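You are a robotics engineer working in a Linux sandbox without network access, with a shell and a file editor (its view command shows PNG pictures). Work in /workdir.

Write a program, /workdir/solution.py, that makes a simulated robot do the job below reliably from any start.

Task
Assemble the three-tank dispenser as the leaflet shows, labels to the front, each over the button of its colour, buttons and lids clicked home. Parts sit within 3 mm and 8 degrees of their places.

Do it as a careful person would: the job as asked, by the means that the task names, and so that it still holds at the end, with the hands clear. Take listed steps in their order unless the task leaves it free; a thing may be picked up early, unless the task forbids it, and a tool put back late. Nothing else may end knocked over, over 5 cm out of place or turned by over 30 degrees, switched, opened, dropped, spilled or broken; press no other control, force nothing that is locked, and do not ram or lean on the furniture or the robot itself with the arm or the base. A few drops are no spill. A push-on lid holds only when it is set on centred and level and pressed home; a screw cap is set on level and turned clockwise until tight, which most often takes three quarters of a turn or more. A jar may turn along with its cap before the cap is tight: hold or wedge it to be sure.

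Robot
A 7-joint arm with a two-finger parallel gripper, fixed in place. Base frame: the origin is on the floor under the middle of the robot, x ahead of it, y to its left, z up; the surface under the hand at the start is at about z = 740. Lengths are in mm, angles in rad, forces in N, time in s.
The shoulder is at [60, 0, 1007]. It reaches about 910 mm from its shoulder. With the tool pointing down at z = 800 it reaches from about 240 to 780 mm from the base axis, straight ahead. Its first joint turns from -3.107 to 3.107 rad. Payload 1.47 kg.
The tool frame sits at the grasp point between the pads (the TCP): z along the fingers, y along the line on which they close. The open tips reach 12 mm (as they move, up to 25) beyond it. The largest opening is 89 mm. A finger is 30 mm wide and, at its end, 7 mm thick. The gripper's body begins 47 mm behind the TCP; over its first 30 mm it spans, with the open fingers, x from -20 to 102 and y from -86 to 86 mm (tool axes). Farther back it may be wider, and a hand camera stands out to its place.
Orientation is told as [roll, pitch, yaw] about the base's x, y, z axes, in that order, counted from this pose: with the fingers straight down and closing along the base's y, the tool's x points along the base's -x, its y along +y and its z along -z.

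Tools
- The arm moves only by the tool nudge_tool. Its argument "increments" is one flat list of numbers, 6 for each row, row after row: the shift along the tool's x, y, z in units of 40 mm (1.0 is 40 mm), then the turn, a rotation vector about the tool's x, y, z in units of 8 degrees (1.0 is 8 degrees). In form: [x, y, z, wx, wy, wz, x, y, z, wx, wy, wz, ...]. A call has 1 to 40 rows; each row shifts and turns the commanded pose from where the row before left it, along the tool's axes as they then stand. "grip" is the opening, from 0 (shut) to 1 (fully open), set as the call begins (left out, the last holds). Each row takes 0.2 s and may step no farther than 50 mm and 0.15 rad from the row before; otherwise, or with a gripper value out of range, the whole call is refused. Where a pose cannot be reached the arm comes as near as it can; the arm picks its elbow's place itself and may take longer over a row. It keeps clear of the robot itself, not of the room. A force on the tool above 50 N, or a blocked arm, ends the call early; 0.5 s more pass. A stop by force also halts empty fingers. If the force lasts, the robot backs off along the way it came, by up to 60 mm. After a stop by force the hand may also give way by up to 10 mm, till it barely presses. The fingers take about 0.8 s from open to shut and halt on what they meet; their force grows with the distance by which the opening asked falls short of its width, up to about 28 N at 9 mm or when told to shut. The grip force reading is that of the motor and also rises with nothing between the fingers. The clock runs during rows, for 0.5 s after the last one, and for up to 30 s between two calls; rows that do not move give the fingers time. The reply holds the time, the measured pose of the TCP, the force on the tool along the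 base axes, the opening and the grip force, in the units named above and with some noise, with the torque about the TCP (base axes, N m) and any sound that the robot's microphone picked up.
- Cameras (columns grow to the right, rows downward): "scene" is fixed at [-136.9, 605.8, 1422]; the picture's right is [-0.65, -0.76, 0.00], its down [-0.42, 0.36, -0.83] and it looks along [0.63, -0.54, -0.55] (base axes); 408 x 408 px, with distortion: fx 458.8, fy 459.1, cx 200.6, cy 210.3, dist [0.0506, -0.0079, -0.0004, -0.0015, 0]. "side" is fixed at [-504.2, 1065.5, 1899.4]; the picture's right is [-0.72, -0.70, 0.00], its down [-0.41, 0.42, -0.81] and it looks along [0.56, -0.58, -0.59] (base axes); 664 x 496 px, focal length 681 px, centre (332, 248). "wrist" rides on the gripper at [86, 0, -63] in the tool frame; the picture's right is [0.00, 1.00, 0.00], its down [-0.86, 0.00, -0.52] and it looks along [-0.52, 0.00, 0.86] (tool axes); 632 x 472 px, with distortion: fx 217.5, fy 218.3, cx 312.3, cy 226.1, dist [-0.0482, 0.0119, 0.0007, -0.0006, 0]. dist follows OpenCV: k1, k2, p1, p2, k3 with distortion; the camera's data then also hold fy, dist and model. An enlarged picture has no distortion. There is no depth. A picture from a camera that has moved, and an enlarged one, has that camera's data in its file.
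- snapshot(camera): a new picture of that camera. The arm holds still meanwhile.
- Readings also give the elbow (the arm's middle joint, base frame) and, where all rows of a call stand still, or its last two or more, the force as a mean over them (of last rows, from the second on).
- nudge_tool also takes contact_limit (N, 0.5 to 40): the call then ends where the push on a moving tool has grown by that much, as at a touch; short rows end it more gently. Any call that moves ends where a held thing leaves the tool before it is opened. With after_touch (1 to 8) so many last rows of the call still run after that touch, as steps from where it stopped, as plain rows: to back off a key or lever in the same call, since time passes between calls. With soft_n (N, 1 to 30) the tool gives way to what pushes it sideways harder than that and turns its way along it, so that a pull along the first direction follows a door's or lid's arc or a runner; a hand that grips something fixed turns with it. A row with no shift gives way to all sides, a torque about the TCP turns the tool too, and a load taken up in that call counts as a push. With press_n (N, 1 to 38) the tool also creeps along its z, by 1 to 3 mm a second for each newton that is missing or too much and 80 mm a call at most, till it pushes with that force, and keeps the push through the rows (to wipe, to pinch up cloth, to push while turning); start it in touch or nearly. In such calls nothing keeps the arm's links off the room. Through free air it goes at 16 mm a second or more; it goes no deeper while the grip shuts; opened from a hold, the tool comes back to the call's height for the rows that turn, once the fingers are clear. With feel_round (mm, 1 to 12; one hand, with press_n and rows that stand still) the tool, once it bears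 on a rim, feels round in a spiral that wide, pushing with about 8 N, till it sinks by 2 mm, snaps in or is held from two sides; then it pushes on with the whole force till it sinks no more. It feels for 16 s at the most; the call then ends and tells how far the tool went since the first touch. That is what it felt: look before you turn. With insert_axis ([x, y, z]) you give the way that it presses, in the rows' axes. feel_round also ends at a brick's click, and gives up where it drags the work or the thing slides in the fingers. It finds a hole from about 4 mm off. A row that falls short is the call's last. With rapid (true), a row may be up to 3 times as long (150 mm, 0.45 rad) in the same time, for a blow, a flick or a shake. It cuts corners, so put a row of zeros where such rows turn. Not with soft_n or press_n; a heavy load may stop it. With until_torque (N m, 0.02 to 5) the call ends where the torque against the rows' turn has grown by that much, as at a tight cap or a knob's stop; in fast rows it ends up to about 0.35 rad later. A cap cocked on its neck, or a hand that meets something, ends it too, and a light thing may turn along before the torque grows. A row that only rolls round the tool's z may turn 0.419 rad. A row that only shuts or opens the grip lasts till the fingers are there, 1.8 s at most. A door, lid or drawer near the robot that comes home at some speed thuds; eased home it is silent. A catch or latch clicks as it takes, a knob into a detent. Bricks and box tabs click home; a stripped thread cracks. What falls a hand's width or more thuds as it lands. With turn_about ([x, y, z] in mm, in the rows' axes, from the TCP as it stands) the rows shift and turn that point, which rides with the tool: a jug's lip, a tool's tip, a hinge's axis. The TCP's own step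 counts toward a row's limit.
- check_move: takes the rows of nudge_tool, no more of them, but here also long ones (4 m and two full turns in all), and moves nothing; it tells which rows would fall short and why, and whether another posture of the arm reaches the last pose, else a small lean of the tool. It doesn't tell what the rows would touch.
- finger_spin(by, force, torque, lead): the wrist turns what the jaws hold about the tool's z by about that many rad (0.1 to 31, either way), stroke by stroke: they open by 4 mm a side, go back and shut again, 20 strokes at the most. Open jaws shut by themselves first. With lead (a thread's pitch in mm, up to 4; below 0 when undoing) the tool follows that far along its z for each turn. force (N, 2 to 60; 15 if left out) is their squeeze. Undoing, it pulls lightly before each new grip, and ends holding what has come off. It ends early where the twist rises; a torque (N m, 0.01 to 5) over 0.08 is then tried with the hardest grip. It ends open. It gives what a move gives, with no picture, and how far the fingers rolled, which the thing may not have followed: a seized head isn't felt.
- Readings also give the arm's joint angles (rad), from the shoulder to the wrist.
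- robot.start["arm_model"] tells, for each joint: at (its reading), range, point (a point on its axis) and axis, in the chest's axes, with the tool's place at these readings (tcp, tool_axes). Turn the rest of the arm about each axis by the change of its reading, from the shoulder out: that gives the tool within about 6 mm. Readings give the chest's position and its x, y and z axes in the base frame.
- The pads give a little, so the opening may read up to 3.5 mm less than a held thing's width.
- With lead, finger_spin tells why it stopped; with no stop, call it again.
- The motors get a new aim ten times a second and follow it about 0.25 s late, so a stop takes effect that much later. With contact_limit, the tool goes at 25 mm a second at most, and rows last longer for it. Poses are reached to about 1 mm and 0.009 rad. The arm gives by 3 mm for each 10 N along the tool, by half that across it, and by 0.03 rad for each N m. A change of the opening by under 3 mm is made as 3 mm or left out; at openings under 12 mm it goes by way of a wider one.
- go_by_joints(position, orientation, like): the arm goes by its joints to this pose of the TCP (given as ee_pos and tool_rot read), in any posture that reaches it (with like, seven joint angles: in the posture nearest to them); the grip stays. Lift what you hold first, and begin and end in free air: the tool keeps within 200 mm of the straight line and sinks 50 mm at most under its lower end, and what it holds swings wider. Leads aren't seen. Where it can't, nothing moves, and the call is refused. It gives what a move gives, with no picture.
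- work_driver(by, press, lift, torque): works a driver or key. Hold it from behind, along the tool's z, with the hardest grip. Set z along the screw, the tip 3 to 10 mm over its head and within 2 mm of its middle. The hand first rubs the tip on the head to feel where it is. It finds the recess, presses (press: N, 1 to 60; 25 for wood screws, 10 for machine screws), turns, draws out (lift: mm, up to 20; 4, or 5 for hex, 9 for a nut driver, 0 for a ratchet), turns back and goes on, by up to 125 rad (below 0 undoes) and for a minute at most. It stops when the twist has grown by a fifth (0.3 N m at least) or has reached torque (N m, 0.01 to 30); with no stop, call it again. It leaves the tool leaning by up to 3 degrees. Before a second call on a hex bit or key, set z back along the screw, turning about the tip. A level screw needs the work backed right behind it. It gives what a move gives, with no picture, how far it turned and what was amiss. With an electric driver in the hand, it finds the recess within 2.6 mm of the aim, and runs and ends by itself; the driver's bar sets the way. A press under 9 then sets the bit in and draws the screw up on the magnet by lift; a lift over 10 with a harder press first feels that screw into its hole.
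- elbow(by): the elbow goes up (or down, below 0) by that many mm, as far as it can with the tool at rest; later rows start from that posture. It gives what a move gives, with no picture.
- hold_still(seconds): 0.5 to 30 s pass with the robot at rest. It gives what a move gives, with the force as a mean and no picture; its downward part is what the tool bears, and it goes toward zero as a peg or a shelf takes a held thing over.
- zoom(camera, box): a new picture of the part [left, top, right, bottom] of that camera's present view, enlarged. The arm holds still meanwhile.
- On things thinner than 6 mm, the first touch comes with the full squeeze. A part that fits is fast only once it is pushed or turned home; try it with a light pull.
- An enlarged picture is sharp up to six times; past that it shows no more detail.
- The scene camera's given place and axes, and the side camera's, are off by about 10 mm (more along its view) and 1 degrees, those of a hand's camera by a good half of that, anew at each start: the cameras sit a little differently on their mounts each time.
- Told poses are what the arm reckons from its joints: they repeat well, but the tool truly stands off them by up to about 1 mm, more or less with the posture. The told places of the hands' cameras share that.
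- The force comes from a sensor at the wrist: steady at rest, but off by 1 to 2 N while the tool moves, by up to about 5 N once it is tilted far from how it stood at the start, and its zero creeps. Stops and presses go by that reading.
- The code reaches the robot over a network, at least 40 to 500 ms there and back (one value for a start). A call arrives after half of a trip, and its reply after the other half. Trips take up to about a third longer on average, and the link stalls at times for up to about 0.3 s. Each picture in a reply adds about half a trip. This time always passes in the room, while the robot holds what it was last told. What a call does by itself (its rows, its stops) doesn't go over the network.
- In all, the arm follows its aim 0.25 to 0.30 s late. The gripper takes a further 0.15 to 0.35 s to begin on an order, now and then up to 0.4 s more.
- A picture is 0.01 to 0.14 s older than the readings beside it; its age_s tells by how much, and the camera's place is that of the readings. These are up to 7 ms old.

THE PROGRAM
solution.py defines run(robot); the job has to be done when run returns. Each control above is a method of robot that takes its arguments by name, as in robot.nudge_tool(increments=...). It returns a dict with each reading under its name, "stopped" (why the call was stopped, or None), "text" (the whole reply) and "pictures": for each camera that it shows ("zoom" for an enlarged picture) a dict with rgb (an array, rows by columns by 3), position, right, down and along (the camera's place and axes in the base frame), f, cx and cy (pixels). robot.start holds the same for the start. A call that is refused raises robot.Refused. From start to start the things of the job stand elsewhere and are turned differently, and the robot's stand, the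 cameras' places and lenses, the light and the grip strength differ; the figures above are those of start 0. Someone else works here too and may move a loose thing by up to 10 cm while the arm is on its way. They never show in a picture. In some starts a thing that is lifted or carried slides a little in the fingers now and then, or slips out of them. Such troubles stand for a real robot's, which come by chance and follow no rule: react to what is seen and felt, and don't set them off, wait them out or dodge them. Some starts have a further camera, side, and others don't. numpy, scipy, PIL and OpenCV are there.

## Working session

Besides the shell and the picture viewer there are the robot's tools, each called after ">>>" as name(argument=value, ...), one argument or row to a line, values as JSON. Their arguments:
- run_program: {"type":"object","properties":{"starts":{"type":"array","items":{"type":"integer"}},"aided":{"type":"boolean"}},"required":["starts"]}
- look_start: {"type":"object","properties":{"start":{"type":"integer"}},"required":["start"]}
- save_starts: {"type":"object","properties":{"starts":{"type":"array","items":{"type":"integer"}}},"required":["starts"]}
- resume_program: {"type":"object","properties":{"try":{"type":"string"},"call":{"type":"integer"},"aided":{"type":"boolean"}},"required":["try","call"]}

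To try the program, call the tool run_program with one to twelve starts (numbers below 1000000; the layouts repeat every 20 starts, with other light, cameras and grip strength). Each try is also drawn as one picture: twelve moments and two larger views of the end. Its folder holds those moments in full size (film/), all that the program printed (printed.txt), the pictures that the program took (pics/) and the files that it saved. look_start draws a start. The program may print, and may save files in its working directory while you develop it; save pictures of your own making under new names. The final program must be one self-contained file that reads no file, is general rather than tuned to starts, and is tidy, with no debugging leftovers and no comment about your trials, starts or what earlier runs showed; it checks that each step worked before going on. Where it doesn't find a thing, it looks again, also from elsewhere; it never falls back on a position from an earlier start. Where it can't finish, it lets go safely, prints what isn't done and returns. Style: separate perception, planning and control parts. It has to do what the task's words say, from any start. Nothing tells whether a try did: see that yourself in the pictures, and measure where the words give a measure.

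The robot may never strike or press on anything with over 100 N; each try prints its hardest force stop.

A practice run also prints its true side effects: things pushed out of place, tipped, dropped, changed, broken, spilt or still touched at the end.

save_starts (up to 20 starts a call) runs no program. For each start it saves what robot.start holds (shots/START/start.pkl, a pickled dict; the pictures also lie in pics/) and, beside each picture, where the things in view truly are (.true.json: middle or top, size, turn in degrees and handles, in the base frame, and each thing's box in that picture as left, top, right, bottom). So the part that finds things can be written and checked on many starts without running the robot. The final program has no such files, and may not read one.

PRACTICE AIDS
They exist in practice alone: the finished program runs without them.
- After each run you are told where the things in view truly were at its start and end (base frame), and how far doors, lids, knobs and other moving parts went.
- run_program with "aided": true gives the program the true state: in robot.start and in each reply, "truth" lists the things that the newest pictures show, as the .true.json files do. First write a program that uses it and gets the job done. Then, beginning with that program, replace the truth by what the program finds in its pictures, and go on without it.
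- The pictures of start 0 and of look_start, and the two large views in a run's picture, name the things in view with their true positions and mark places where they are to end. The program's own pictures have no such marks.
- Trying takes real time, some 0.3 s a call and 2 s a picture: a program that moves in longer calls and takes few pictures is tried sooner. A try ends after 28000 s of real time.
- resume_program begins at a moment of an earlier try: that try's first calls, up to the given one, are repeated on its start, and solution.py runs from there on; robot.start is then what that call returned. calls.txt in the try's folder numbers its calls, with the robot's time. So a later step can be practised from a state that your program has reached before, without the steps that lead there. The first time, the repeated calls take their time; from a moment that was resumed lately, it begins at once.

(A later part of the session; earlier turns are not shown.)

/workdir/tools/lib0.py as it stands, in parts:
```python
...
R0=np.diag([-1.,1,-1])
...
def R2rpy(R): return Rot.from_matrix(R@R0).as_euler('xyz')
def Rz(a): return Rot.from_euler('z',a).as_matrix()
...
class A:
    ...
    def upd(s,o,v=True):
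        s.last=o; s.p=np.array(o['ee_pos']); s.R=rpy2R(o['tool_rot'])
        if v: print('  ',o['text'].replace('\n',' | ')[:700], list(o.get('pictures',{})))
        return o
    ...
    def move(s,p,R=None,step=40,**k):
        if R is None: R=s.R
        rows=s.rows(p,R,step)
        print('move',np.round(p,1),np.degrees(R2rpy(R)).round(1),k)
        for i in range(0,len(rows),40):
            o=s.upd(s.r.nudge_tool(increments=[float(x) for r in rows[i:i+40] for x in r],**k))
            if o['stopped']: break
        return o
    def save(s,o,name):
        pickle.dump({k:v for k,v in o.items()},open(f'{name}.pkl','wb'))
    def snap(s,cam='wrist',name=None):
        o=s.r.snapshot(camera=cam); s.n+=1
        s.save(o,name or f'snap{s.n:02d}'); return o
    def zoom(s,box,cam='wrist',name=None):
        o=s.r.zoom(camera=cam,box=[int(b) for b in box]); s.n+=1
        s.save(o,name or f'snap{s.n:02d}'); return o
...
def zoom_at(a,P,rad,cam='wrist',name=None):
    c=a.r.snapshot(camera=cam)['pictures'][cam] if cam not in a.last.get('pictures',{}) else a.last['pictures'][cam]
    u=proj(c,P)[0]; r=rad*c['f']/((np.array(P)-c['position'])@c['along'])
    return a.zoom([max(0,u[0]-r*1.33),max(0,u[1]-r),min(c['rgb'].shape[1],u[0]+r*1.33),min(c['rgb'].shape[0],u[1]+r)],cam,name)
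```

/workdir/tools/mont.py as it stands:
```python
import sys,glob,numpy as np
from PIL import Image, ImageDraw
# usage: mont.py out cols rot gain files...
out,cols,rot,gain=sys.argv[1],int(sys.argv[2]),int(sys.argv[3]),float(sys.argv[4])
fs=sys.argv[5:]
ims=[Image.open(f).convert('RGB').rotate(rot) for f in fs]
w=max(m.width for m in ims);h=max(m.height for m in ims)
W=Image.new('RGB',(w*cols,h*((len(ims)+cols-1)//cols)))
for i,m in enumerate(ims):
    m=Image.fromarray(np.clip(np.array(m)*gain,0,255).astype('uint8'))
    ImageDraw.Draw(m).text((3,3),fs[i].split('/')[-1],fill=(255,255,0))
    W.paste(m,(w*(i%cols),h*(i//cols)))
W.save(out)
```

View /workdir/view/m_w9.png

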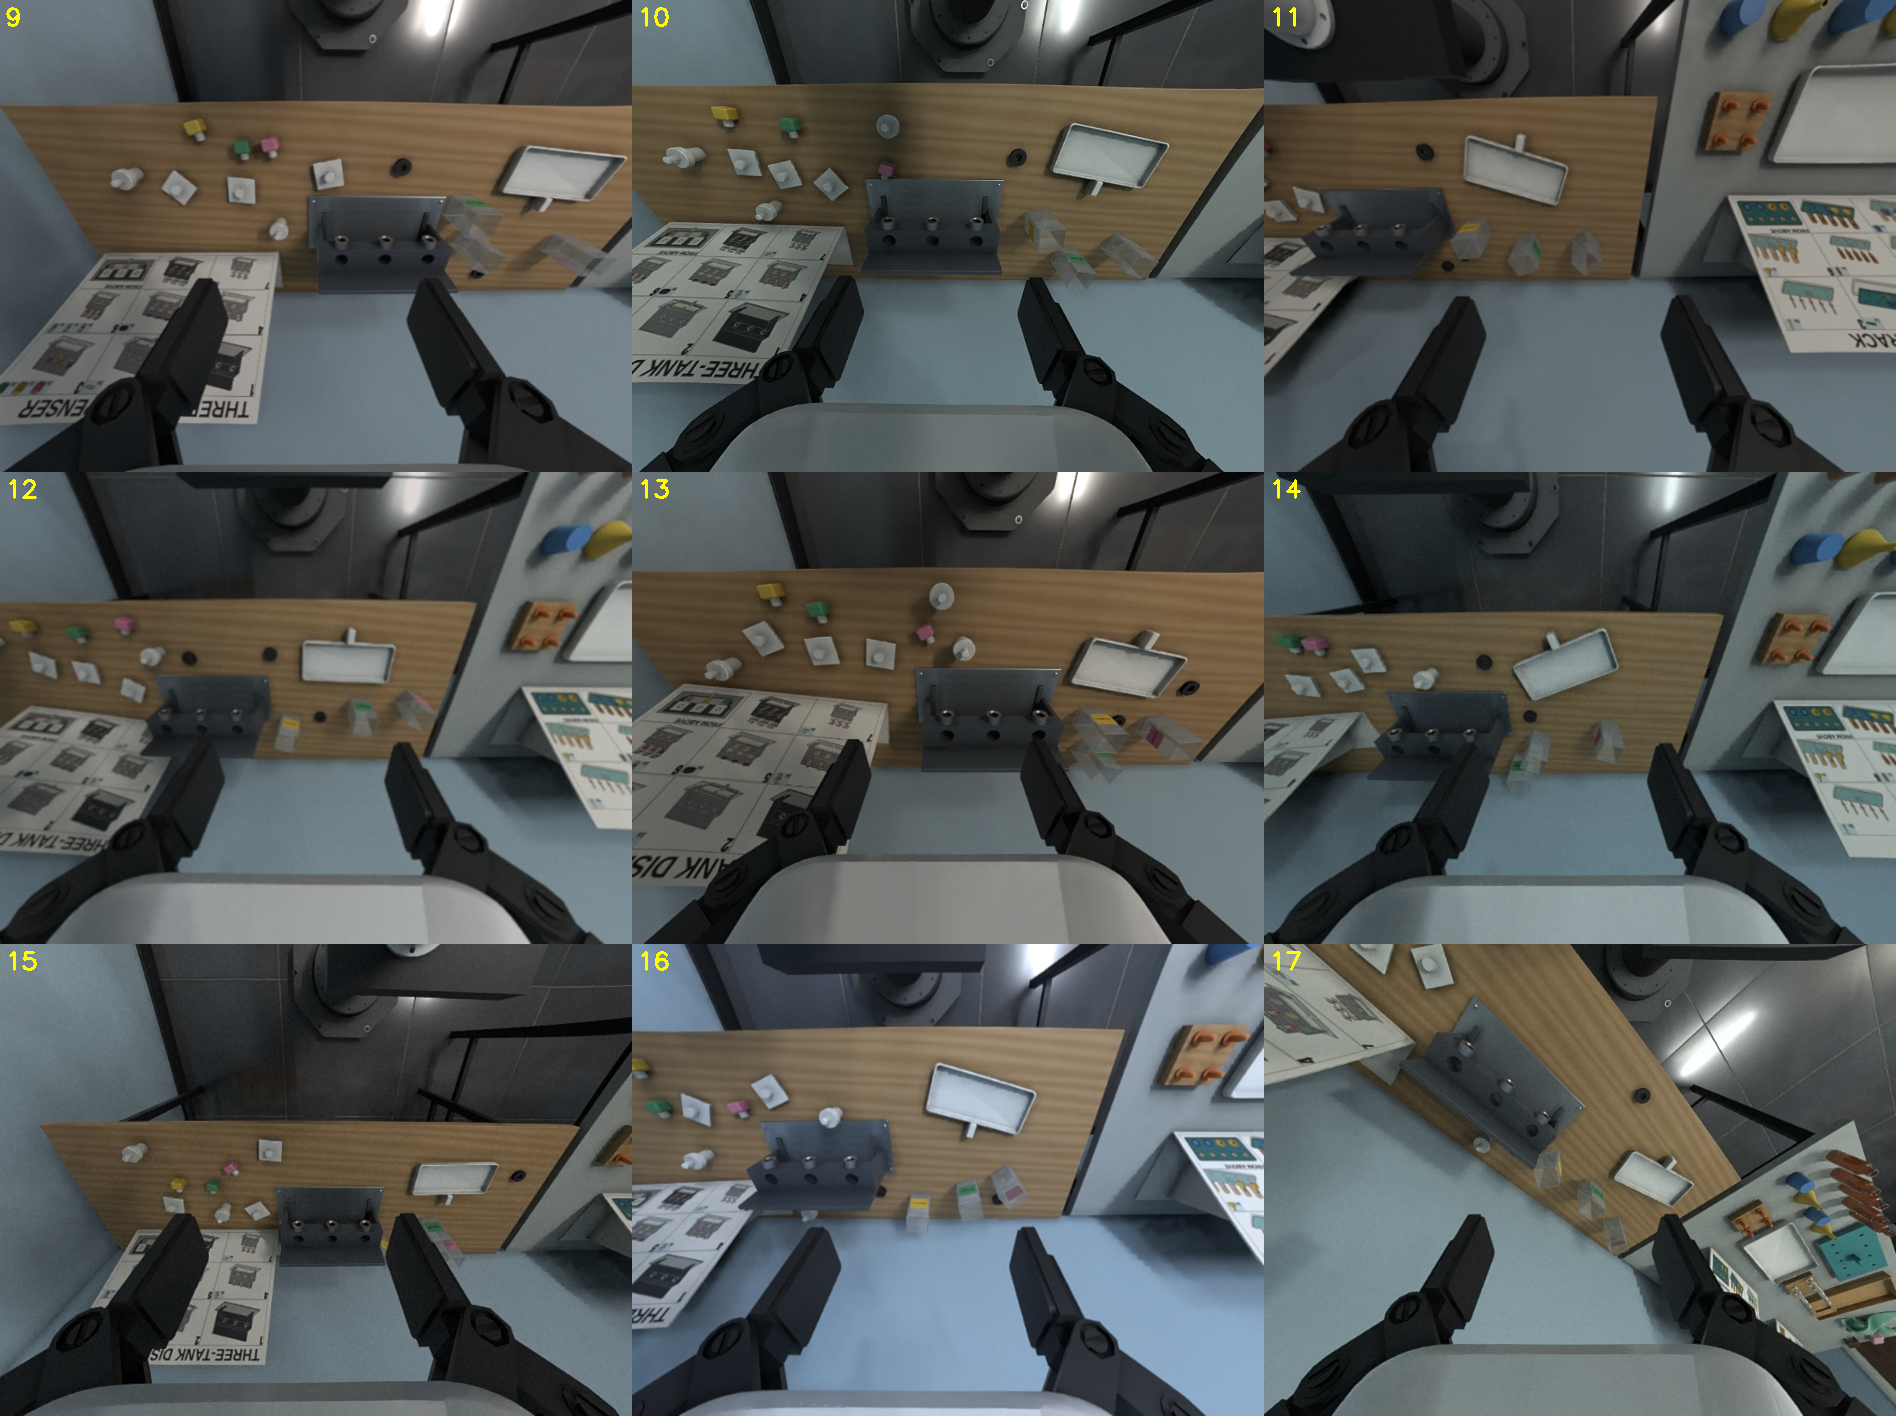

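```bash
cd /workdir; cat > tools/kin0.py <<'E'
class Kin:
    def __init__(s,start):
        m=start['arm_model']; s.at=np.array(m['at']); s.rng=np.array(m['range'])
        C=np.array(start['chest axes']).T; c=np.array(start['chest position'])
        s.pt=np.array(m['point'])@C.T+c; s.ax=np.array(m['axis'])@C.T; s.ax/=np.linalg.norm(s.ax,axis=1)[:,None]
        s.tcp=C@np.array(m['tcp'])+c; s.R=Rot.from_matrix(C@np.array(m['tool_axes']).T).as_matrix()
    def fk(s,q):
        R=np.eye(3);t=np.zeros(3);P=[];A=[]
        Rs=Rot.from_rotvec(s.ax*(np.array(q)-s.at)[:,None]).as_matrix()
        for i in range(7):
            P.append(R@s.pt[i]+t);A.append(R@s.ax[i])
            t=t+R@(s.pt[i]-Rs[i]@s.pt[i]);R=R@Rs[i]
        return R@s.tcp+t,R@s.R,np.array(P),np.array(A)
    def ik(s,p,R,q0,pref=None,it=80):
        q=np.array(q0,float);lo,hi=s.rng[:,0]+0.2,s.rng[:,1]-0.2
        pref=q.copy() if pref is None else np.array(pref)
        for k in range(it):
            pp,RR,P,A=s.fk(q)
            e=np.r_[(p-pp)/300,Rot.from_matrix(R@RR.T).as_rotvec()]
            J=np.vstack([np.cross(A,pp-P).T/300,A.T])
            Ji=J.T@np.linalg.inv(J@J.T+1e-4*np.eye(6))
            dq=Ji@e+((np.eye(7)-Ji@J)@(pref-q)*0.3 if k<it-20 else 0)
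            q=np.clip(q+dq*min(1,0.4/np.abs(dq).max()),lo,hi)
        return q,np.linalg.norm(e)
    def best(s,p,R,cur):
        az=np.arctan2(p[1],p[0]-60);out=[]
        for sw in (0,0.5,-0.5,1,-1):
            for j7 in (-2.4,0,2.4):
                q,e=s.ik(np.array(p,float),R,[az+sw,0,-sw,1.3,0,1.3,j7])
                if e<1e-3:
                    out.append((abs(q[2])+abs(q[4])+0.15*np.abs(q-cur).sum()+3*(q[5]<0),q))
        return min(out,key=lambda t:t[0])[1] if out else None
def goto(a,K,p,R):
    q=K.best(np.array(p,float),R,np.array(a.last['joint angles']))
    print('goto',np.round(p),np.degrees(R2rpy(R)).round(),None if q is None else q.round(3))
    if q is None: return None
    try:
        o=a.r.go_by_joints(position=[float(x) for x in p],orientation=[float(x) for x in R2rpy(R)],like=[float(x) for x in q])
    except a.r.Refused as e:
        print('refused',e);return None
    return a.upd(o)
def tool(yaw,tilt):
    return Rz(np.radians(yaw))@Rot.from_euler('y',np.radians(tilt)).as_matrix()@R0
def look(a,K,P,dist,yaw,tilt,off=0):
    R=tool(yaw,tilt); an=np.radians(31.1-off); d=R@np.array([-np.sin(an),0,np.cos(an)])
    return goto(a,K,np.array(P)-dist*d-R@np.array([86,0,-63.]),R)
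E
cat tools/lib0.py tools/kin0.py > solution.py; cat >> solution.py <<'E'
def run(robot):
    a=A(robot);K=Kin(robot.start)
    H=[560,-35,810]
    i=0
    for yaw,tilt,dist in [(0,0,330),(0,-25,300),(40,-15,300),(80,0,330),(130,10,330),(180,31,360),(180,5,330),(-130,10,330),(-80,0,330),(-40,-15,300)]:
        if look(a,K,H,dist,yaw,tilt,10):
            o=a.snap(name=f'h{i}'); a.last={**a.last,'pictures':o['pictures']}
            zoom_at(a,H,135,name=f'hz{i}')
        i+=1
E
```

```text
(no output)
```

>>> run_program(
  starts=[0],
  aided=true,
)

```text
start 0: the program ran to its end; ended at 34 s after 30 calls; force stops 0; side effects: none; picture: runs/006_start0/film.png
truly, at the start (base frame, mm): drip tray middle [389.0, 252.0, 752.0], turned -90.0 degrees; valve middle [565.0, -281.0, 770.0], turned -42.0 degrees; seal ring middle [609.0, 182.0, 744.0], turned -131.0 degrees; green label tank middle [624.0, 259.0, 785.0], turned -110.0 degrees; valve middle [444.0, -61.0, 770.0], turned -110.0 degrees; seal ring middle [650.0, 98.0, 744.0], turned -12.0 degrees; yellow label tank middle [508.0, 134.0, 785.0], turned -65.0 degrees; valve middle [359.0, -106.0, 770.0], turned 175.0 degrees; seal ring middle [433.0, 106.0, 744.0], turned 165.0 degrees; pink label tank middle [541.0, 374.0, 785.0], turned -121.0 degrees; green push button middle [387.0, -326.0, 753.0], turned -69.0 degrees; tank lid middle [385.0, -176.0, 752.0], turned -136.0 degrees; yellow push button middle [443.0, -314.0, 753.0], turned -86.0 degrees; tank lid middle [492.0, -243.0, 752.0], turned -107.0 degrees; pink push button middle [422.0, -248.0, 753.0], turned -103.0 degrees; tank lid middle [439.0, -430.0, 752.0], turned 105.0 degrees
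truly, at the end (base frame, mm): drip tray middle [389.0, 252.0, 752.0], turned -90.0 degrees; valve middle [565.0, -281.0, 770.0], turned -42.0 degrees; seal ring middle [609.0, 182.0, 744.0], turned -131.0 degrees; green label tank middle [624.0, 259.0, 785.0], turned -110.0 degrees; valve middle [444.0, -61.0, 770.0], turned -110.0 degrees; seal ring middle [650.0, 98.0, 744.0], turned -12.0 degrees; yellow label tank middle [508.0, 134.0, 785.0], turned -65.0 degrees; valve middle [359.0, -106.0, 770.0], turned 175.0 degrees; seal ring middle [433.0, 106.0, 744.0], turned 165.0 degrees; pink label tank middle [541.0, 374.0, 785.0], turned -121.0 degrees; green push button middle [387.0, -326.0, 753.0], turned -69.0 degrees; tank lid middle [385.0, -176.0, 752.0], turned -136.0 degrees; yellow push button middle [443.0, -314.0, 753.0], turned -86.0 degrees; tank lid middle [492.0, -243.0, 752.0], turned -107.0 degrees; pink push button middle [422.0, -248.0, 753.0], turned -103.0 degrees; tank lid middle [439.0, -430.0, 752.0], turned 105.0 degrees
.1, -0.0, 1007.0] | chest axes: [[1.0, 0.0, 0.0], [0.0, 1.0, 0.0], [0.0, 0.0, 1.0]] []
goto [ 457.  -35. 1066.] [  0.  31. 180.] [-1.900e-02 -6.820e-01 -7.900e-02  2.555e+00 -2.000e-03  7.280e-01
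 -9.300e-02]
   t: 21.6 | ee_pos: [456.3, -35.3, 1066.7] | tool_rot: [-0.005, 0.541, 3.142] | force: [-0.1, -0.2, 0.0] | moment: [0.03, -0.01, 0.02] | finger_gap: 88.8 | grip_force: 0.2 | joint angles: [-0.016, -0.684, -0.086, 2.555, 0.002, 0.73, -0.098] | elbow: [-85.1, -1.9, 1267.1] | chest position: [0.1, -0.0, 1007.0] | chest axes: [[1.0, 0.0, 0.0], [0.0, 1.0, 0.0], [0.0, 0.0, 1.0]] []
goto [ 571.  -35. 1057.] [  0.   5. 180.] [-0.071  0.04   0.     1.758  0.007  1.257 -0.073]
   t: 24.6 | ee_pos: [571.3, -35.3, 1056.9] | tool_rot: [-0.003, 0.089, 3.14] | force: [0.1, 0.1, -0.4] | moment: [-0.01, 0.01, 0.01] | finger_gap: 88.8 | grip_force: 0.0 | joint angles: [-0.007, 0.038, -0.068, 1.759, 0.012, 1.255, -0.077] | elbow: [123.8, -4.1, 1298.1] | chest position: [0.2, -0.0, 1007.0] | chest axes: [[1.0, 0.0, 0.0], [0.0, 1.0, 0.0], [0.0, 0.0, 1.0]] []
goto [ 553.  -43. 1057.] [   0.   10. -130.] [-0.131 -0.025 -0.021  1.84   0.157  1.239 -1.07 ]
   t: 27.7 | ee_pos: [553.4, -42.8, 1057.1] | tool_rot: [0.002, 0.173, -2.271] | force: [-0.2, 0.0, -0.1] | moment: [0.01, -0.03, 0.0] | finger_gap: 88.8 | grip_force: 0.1 | joint angles: [-0.051, -0.024, -0.099, 1.84, 0.15, 1.239, -1.065] | elbow: [104.8, -7.1, 1301.1] | chest position: [0.1, -0.0, 1007.0] | chest axes: [[1.0, 0.0, 0.0], [0.0, 1.0, 0.0], [0.0, 0.0, 1.0]] []
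goto [ 554.   -3. 1055.] [  0.   0. -80.] [ 7.000e-03  5.000e-02 -1.300e-02  1.730e+00  1.000e-03  1.362e+00
 -1.751e+00]
   t: 30.6 | ee_pos: [554.3, -2.8, 1054.8] | tool_rot: [0.002, 0.003, -1.393] | force: [-0.2, 0.1, -0.2] | moment: [-0.01, -0.03, 0.0] | finger_gap: 88.8 | grip_force: 0.0 | joint angles: [0.017, 0.049, -0.024, 1.731, 0.005, 1.36, -1.758] | elbow: [127.0, 0.1, 1297.0] | chest position: [0.1, -0.0, 1007.0] | chest axes: [[1.0, 0.0, 0.0], [0.0, 1.0, 0.0], [0.0, 0.0, 1.0]] []
goto [ 501.   15. 1014.] [  0. -15. -40.] [ 0.036 -0.26   0.075  2.235 -0.202  0.993 -2.237]
   t: 33.2 | ee_pos: [500.1, 14.6, 1013.6] | tool_rot: [0.0, -0.263, -0.694] | force: [-0.1, 0.0, -0.5] | moment: [0.0, -0.02, 0.01] | finger_gap: 88.8 | grip_force: 0.1 | joint angles: [0.091, -0.262, 0.026, 2.238, -0.22, 0.993, -2.227] | elbow: [35.0, -1.2, 1304.0] | chest position: [0.1, -0.0, 1007.0] | chest axes: [[1.0, 0.0, 0.0], [0.0, 1.0, 0.0], [0.0, 0.0, 1.0]] []
```

```bash
cd /workdir; d=$(ls -d runs/* | tail -1); cut -c1-260 $d/printed.txt; python3 tools/mont.py view/a.png 3 0 1.8 $d/pics/*zoom.png
```

```text
goto [ 527.  -35. 1055.] [0. 0. 0.] [-1.819 -0.69   1.306  1.787  0.662  1.568  2.553]
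   t: 6.6 | ee_pos: [527.5, -34.9, 1054.8] | tool_rot: [0.0, 0.002, -0.004] | force: [0.0, 0.1, -0.1] | moment: [-0.02, 0.0, 0.0] | finger_gap: 88.8 | grip_force: 0.0 | joint angles: [-1.815, -0.672, 1.316, 1.785, 0.646, 1.559, 2.569] | elbow: [150.8, 153.9, 1
goto [448. -35. 997.] [  0. -25.   0.] [-0.451 -0.631  0.324  2.638  0.391  0.705  2.748]
   t: 10.2 | ee_pos: [448.0, -34.9, 996.9] | tool_rot: [0.0, -0.436, -0.002] | force: [-0.1, -0.1, -0.2] | moment: [0.0, -0.03, 0.01] | finger_gap: 88.8 | grip_force: 0.1 | joint angles: [-0.463, -0.634, 0.333, 2.637, 0.4, 0.707, 2.744] | elbow: [-51.9, 75.1, 
goto [ 501.  -85. 1014.] [ -0. -15.  40.] [-0.186 -0.21  -0.093  2.178  0.229  1.036  2.06 ]
   t: 13.0 | ee_pos: [500.6, -84.6, 1013.8] | tool_rot: [-0.002, -0.264, 0.698] | force: [0.1, 0.2, -0.1] | moment: [-0.03, 0.01, 0.01] | finger_gap: 88.8 | grip_force: 0.0 | joint angles: [-0.194, -0.213, -0.087, 2.182, 0.232, 1.031, 2.058] | elbow: [48.9, -1
goto [ 554.  -67. 1055.] [ 0.  0. 80.] [-1.550e-01  6.600e-02  2.100e-02  1.711e+00 -1.000e-03  1.365e+00
  1.611e+00]
   t: 15.6 | ee_pos: [554.7, -67.7, 1055.2] | tool_rot: [0.002, -0.002, 1.398] | force: [0.1, 0.0, 0.0] | moment: [0.0, 0.0, 0.0] | finger_gap: 88.8 | grip_force: 0.2 | joint angles: [-0.115, 0.07, -0.023, 1.707, 0.003, 1.368, 1.606] | elbow: [132.1, -9.9, 129
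goto [ 553.  -27. 1057.] [  0.  10. 130.] [-1.000e-03 -4.500e-02  5.000e-03  1.867e+00 -1.430e-01  1.211e+00
  9.200e-01]
   t: 18.5 | ee_pos: [553.1, -26.4, 1056.8] | tool_rot: [0.002, 0.176, 2.271] | force: [0.1, 0.0, 0.1] | moment: [0.0, 0.01, 0.0] | finger_gap: 88.8 | grip_force: 0.0 | joint angles: [-0.044, -0.045, 0.051, 1.869, -0.143, 1.21, 0.92] | elbow: [99.0, 1.2, 1301.
goto [ 457.  -35. 1066.] [  0.  31. 180.] [-1.900e-02 -6.820e-01 -7.900e-02  2.555e+00 -2.000e-03  7.280e-01
 -9.300e-02]
   t: 21.6 | ee_pos: [456.3, -35.3, 1066.7] | tool_rot: [-0.005, 0.541, 3.142] | force: [-0.1, -0.2, 0.0] | moment: [0.03, -0.01, 0.02] | finger_gap: 88.8 | grip_force: 0.2 | joint angles: [-0.016, -0.684, -0.086, 2.555, 0.002, 0.73, -0.098] | elbow: [-85.1, -
goto [ 571.  -35. 1057.] [  0.   5. 180.] [-0.071  0.04   0.     1.758  0.007  1.257 -0.073]
   t: 24.6 | ee_pos: [571.3, -35.3, 1056.9] | tool_rot: [-0.003, 0.089, 3.14] | force: [0.1, 0.1, -0.4] | moment: [-0.01, 0.01, 0.01] | finger_gap: 88.8 | grip_force: 0.0 | joint angles: [-0.007, 0.038, -0.068, 1.759, 0.012, 1.255, -0.077] | elbow: [123.8, -4.
goto [ 553.  -43. 1057.] [   0.   10. -130.] [-0.131 -0.025 -0.021  1.84   0.157  1.239 -1.07 ]
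   t: 27.7 | ee_pos: [553.4, -42.8, 1057.1] | tool_rot: [0.002, 0.173, -2.271] | force: [-0.2, 0.0, -0.1] | moment: [0.01, -0.03, 0.0] | finger_gap: 88.8 | grip_force: 0.1 | joint angles: [-0.051, -0.024, -0.099, 1.84, 0.15, 1.239, -1.065] | elbow: [104.8, -7.
goto [ 554.   -3. 1055.] [  0.   0. -80.] [ 7.000e-03  5.000e-02 -1.300e-02  1.730e+00  1.000e-03  1.362e+00
 -1.751e+00]
   t: 30.6 | ee_pos: [554.3, -2.8, 1054.8] | tool_rot: [0.002, 0.003, -1.393] | force: [-0.2, 0.1, -0.2] | moment: [-0.01, -0.03, 0.0] | finger_gap: 88.8 | grip_force: 0.0 | joint angles: [0.017, 0.049, -0.024, 1.731, 0.005, 1.36, -1.758] | elbow: [127.0, 0.1,
goto [ 501.   15. 1014.] [  0. -15. -40.] [ 0.036 -0.26   0.075  2.235 -0.202  0.993 -2.237]
   t: 33.2 | ee_pos: [500.1, 14.6, 1013.6] | tool_rot: [0.0, -0.263, -0.694] | force: [-0.1, 0.0, -0.5] | moment: [0.0, -0.02, 0.01] | finger_gap: 88.8 | grip_force: 0.1 | joint angles: [0.091, -0.262, 0.026, 2.238, -0.22, 0.993, -2.227] | elbow: [35.0, -1.2, 
```

View /workdir/view/a.png

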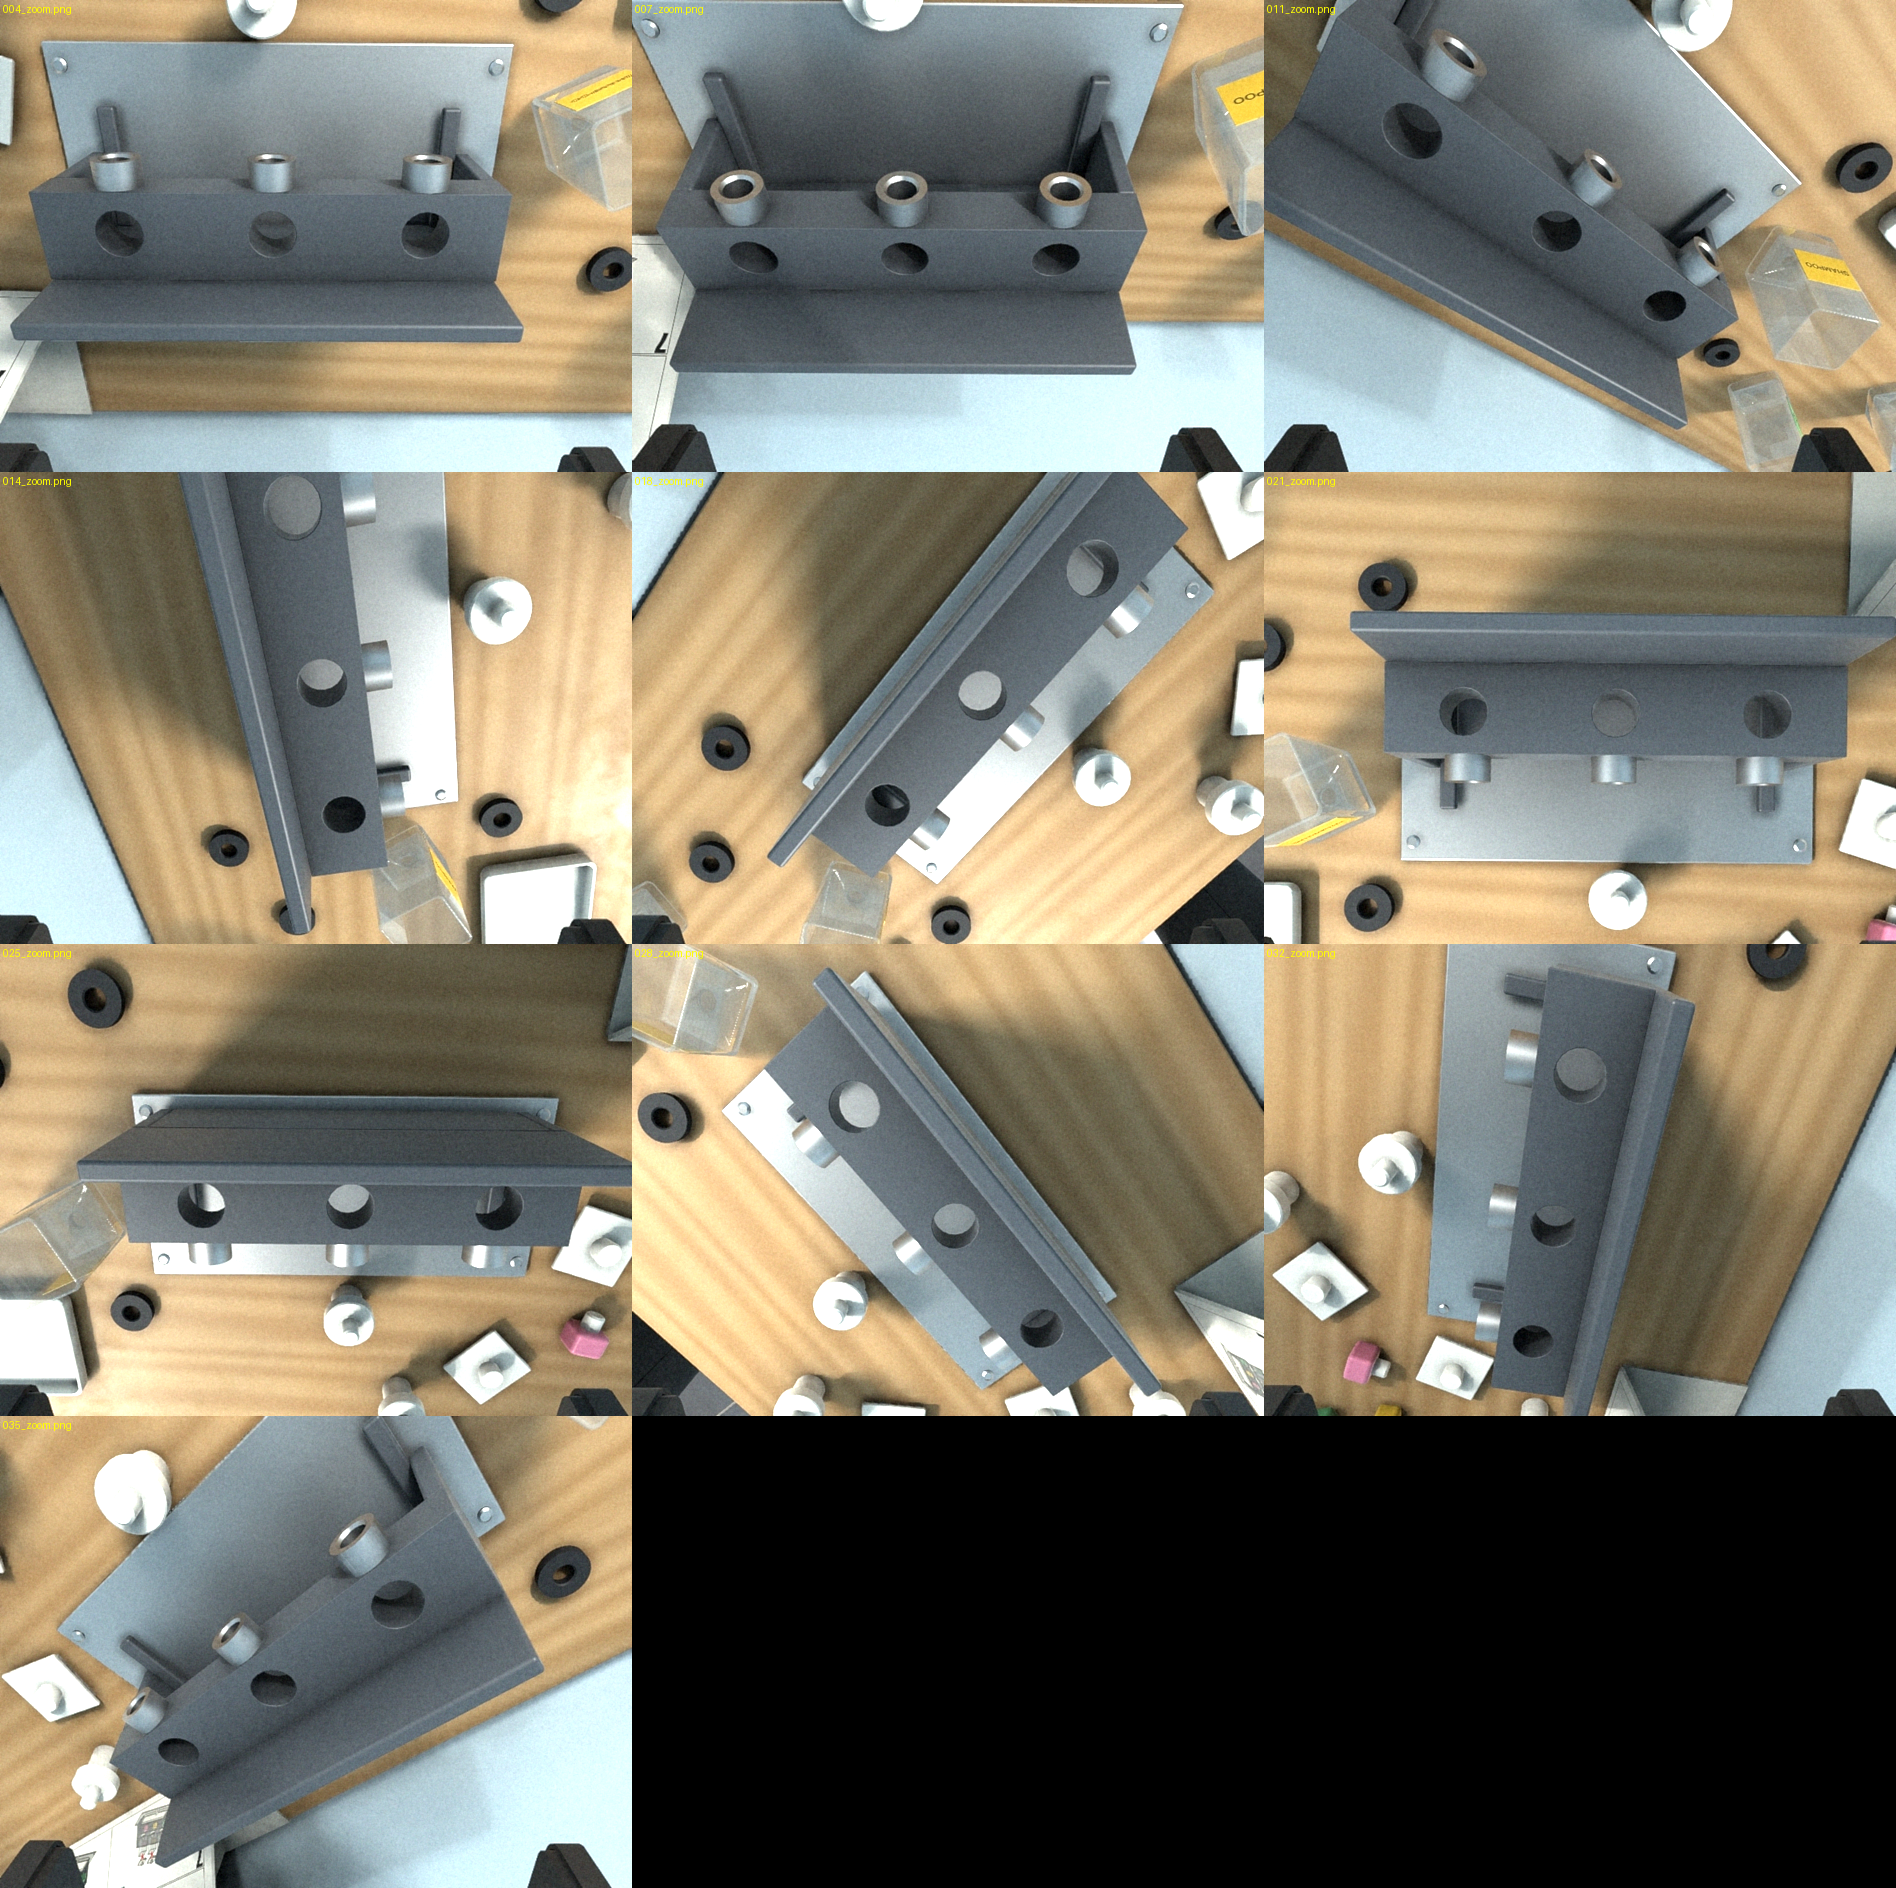

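```bash
cd /workdir; cat tools/lib0.py tools/kin0.py > solution.py; cat >> solution.py <<'E'
def run(robot):
    a=A(robot);K=Kin(robot.start)
    up=a.upd; a.upd=lambda o,v=False:up(o,False)
    J=[('valve',[444,-61,770],42),('lid',[385,-176,752],42),('button',[422,-248,753],30),('ring',[433,106,744],26),('tank',[541,374,785],62),('tray',[389,252,752],105),('tanky',[508,134,785],62)]
    for name,P,rad in J:
        s=1 if P[1]<0 else -1
        for i,(yaw,tilt,dist) in enumerate([(180,31,260),(-90*s,-20,330),(90*s,-20,330) if name not in('tank',) else (0,-15,280),(180,-25,300) if name in('valve','lid','button','ring','tray') else (40,-20,300)]):
            if name=='tray': dist+=40
            if look(a,K,P,dist,yaw,tilt,5):
                o=a.snap(name=f'{name}{i}'); a.last={**a.last,'pictures':o['pictures']}
                zoom_at(a,P,rad,name=f'{name}z{i}')
                a.move(a.p+[0,0,max(0,1060-a.p[2])])
    goto(a,K,[450,0,1100],tool(180,0))
    robot.zoom(camera='scene',box=[150,0,400,250])
E
```

```text
(no output)
```

>>> run_program(
  starts=[0],
  aided=true,
)

```text
start 0: the program ran to its end; ended at 167 s after 111 calls; force stops 0; side effects: none; picture: runs/007_start0/film.png
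truly, at the start (base frame, mm): drip tray middle [389.0, 252.0, 752.0], turned -90.0 degrees; valve middle [565.0, -281.0, 770.0], turned -42.0 degrees; seal ring middle [609.0, 182.0, 744.0], turned -131.0 degrees; green label tank middle [624.0, 259.0, 785.0], turned -110.0 degrees; valve middle [444.0, -61.0, 770.0], turned -110.0 degrees; seal ring middle [650.0, 98.0, 744.0], turned -12.0 degrees; yellow label tank middle [508.0, 134.0, 785.0], turned -65.0 degrees; valve middle [359.0, -106.0, 770.0], turned 175.0 degrees; seal ring middle [433.0, 106.0, 744.0], turned 165.0 degrees; pink label tank middle [541.0, 374.0, 785.0], turned -121.0 degrees; green push button middle [387.0, -326.0, 753.0], turned -69.0 degrees; tank lid middle [385.0, -176.0, 752.0], turned -136.0 degrees; yellow push button middle [443.0, -314.0, 753.0], turned -86.0 degrees; tank lid middle [492.0, -243.0, 752.0], turned -107.0 degrees; pink push button middle [422.0, -248.0, 753.0], turned -103.0 degrees; tank lid middle [439.0, -430.0, 752.0], turned 105.0 degrees
truly, at the end (base frame, mm): drip tray middle [389.0, 252.0, 752.0], turned -90.0 degrees; valve middle [565.0, -281.0, 770.0], turned -42.0 degrees; seal ring middle [609.0, 182.0, 744.0], turned -131.0 degrees; green label tank middle [624.0, 259.0, 785.0], turned -110.0 degrees; valve middle [444.0, -61.0, 770.0], turned -110.0 degrees; seal ring middle [650.0, 98.0, 744.0], turned -12.0 degrees; yellow label tank middle [508.0, 134.0, 785.0], turned -65.0 degrees; valve middle [359.0, -106.0, 770.0], turned 175.0 degrees; seal ring middle [433.0, 106.0, 744.0], turned 165.0 degrees; pink label tank middle [541.0, 374.0, 785.0], turned -121.0 degrees; green push button middle [387.0, -326.0, 753.0], turned -69.0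 degrees; tank lid middle [385.0, -176.0, 752.0], turned -136.0 degrees; yellow push button middle [443.0, -314.0, 753.0], turned -86.0 degrees; tank lid middle [492.0, -243.0, 752.0], turned -107.0 degrees; pink push button middle [422.0, -248.0, 753.0], turned -103.0 degrees; tank lid middle [439.0, -430.0, 752.0], turned 105.0 degrees
o [ 551. -248.  921.] [  0. -25. 180.] [-0.391  0.679 -0.002  1.194 -0.162  1.674 -0.377]
move [ 551.  -248.2 1060. ] [   0.   -24.8 -179.9] {}
goto [370. 106. 905.] [  0.  31. 180.] [ 1.076 -0.947 -0.734  2.957 -1.252  0.84   1.283]
move [ 369.7  106.7 1060. ] [   0.    31.2 -179.9] {}
goto [433. -29. 943.] [  0. -20.  90.] [-0.251 -0.229 -0.014  2.365  0.37   1.128  1.125]
move [ 433.7  -29.4 1060. ] [ -0.1 -19.8  89.8] {}
goto [433. 241. 943.] [  0. -20. -90.] [ 0.724  0.111 -0.017  1.966 -0.271  1.305 -0.761]
move [ 433.6  242.  1060. ] [ -0.1 -20.1 -90. ] {}
goto [562. 106. 912.] [  0. -25. 180.] [0.141 0.561 0.044 1.404 0.054 1.606 0.173]
move [ 561.9  106.9 1060. ] [   0.   -25.2 -179.8] {}
goto [478. 374. 946.] [  0.  31. 180.] [ 0.876  0.117 -0.046  2.1   -0.667  0.652  1.315]
move [ 478.7  373.3 1060. ] [  0.2  30.8 180. ] {}
goto [541. 239. 984.] [  0. -20.  90.] [ 0.345  0.124 -0.006  1.897  0.386  1.034  1.725]
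move [ 541.4  238.1 1060. ] [  0.1 -20.   89.6] {}
goto [456. 374. 957.] [  0. -15.   0.] [ 0.816  0.134  0.005  1.965 -0.25   0.877 -2.177]
move [ 456.8  373.1 1060. ] [  0.1 -14.7  -0.2] {}
goto [454. 301. 963.] [  0. -20.  40.] [-0.376 -0.229  0.995  2.301  0.358  0.642  2.831]
move [ 454.2  300.1 1060. ] [  0.  -20.1  39.9] {}
goto [322. 252. 953.] [  0.  31. 180.] [ 0.459 -0.647  0.494  2.755 -0.22   0.641  1.071]
move [ 322.4  252.  1060. ] [ 1.000e-01  3.130e+01 -1.798e+02] {}
goto [389.  88. 979.] [  0. -20.  90.] [ 0.325 -0.499 -0.244  2.504  0.26   1.099  1.562]
move [ 389.4   87.9 1060. ] [ -0.1 -20.2  90.2] {}
goto [389. 416. 979.] [  0. -20. -90.] [ 1.044  0.454 -0.071  1.383 -0.162  1.597 -0.576]
move [ 389.3  416.1 1060. ] [  0.2 -19.9 -90. ] {}
goto [549. 252. 945.] [  0. -25. 180.] [0.392 0.673 0.011 1.136 0.162 1.736 0.396]
move [ 548.9  251.8 1060. ] [  0.  -25.  179.9] {}
goto [445. 134. 946.] [  0.  31. 180.] [-0.003 -0.512  0.419  2.764 -0.03   0.35   0.444]
move [ 443.7  134.3 1060. ] [   0.2   31.1 -179.8] {}
goto [508.  -1. 984.] [  0. -20.  90.] [-0.101 -0.047 -0.066  2.065  0.366  1.207  1.258]
move [ 507.6   -1.5 1060. ] [  0.1 -19.9  90. ] {}
goto [508. 269. 984.] [  0. -20. -90.] [ 0.586  0.342  0.097  1.544 -0.303  1.487 -0.829]
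move [ 508.6  269.2 1060. ] [  0.1 -20.  -90.1] {}
goto [421.  61. 963.] [  0. -20.  40.] [ 0.151 -0.563 -0.072  2.663  0.232  0.766  2.382]
move [ 420.9   60.7 1060. ] [  0.1 -20.2  39.9] {}
goto [ 450    0 1100] [  0.   0. 180.] [ 0.    -0.293  0.     1.96   0.     1.474 -0.   ]
```

```bash
cd /workdir; d=$(ls -d runs/* | tail -1); echo $d; cat > tools/pm.py <<'E'
import sys,pickle,numpy as np,cv2
from PIL import Image
out,cols,scale=sys.argv[1],int(sys.argv[2]),float(sys.argv[3]); ims=[]
for f in sys.argv[4:]:
    p=list(pickle.load(open(f,'rb'))['pictures'].values())[0]
    m=p['rgb'].astype(float); m=255*(m/np.percentile(m,99.5)).clip(0,1)**0.8
    m=cv2.resize(m.astype('uint8'),None,fx=scale,fy=scale,interpolation=cv2.INTER_AREA)
    cv2.putText(m,f.split('/')[-1][:-4],(3,14),0,0.5,(255,0,0),1); ims.append(m)
h=max(m.shape[0] for m in ims);w=max(m.shape[1] for m in ims)
W=np.zeros((h*((len(ims)+cols-1)//cols),w*cols,3),'uint8')
for i,m in enumerate(ims): W[h*(i//cols):h*(i//cols)+m.shape[0],w*(i%cols):w*(i%cols)+m.shape[1]]=m
Image.fromarray(W).save(out)
E
python3 tools/pm.py view/a.png 4 0.75 $d/{valve,lid,button,ring}z*.pkl;python3 tools/pm.py view/b.png 4 0.75 $d/{tank,tanky,tray}z*.pkl
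```

```text
runs/007_start0
```

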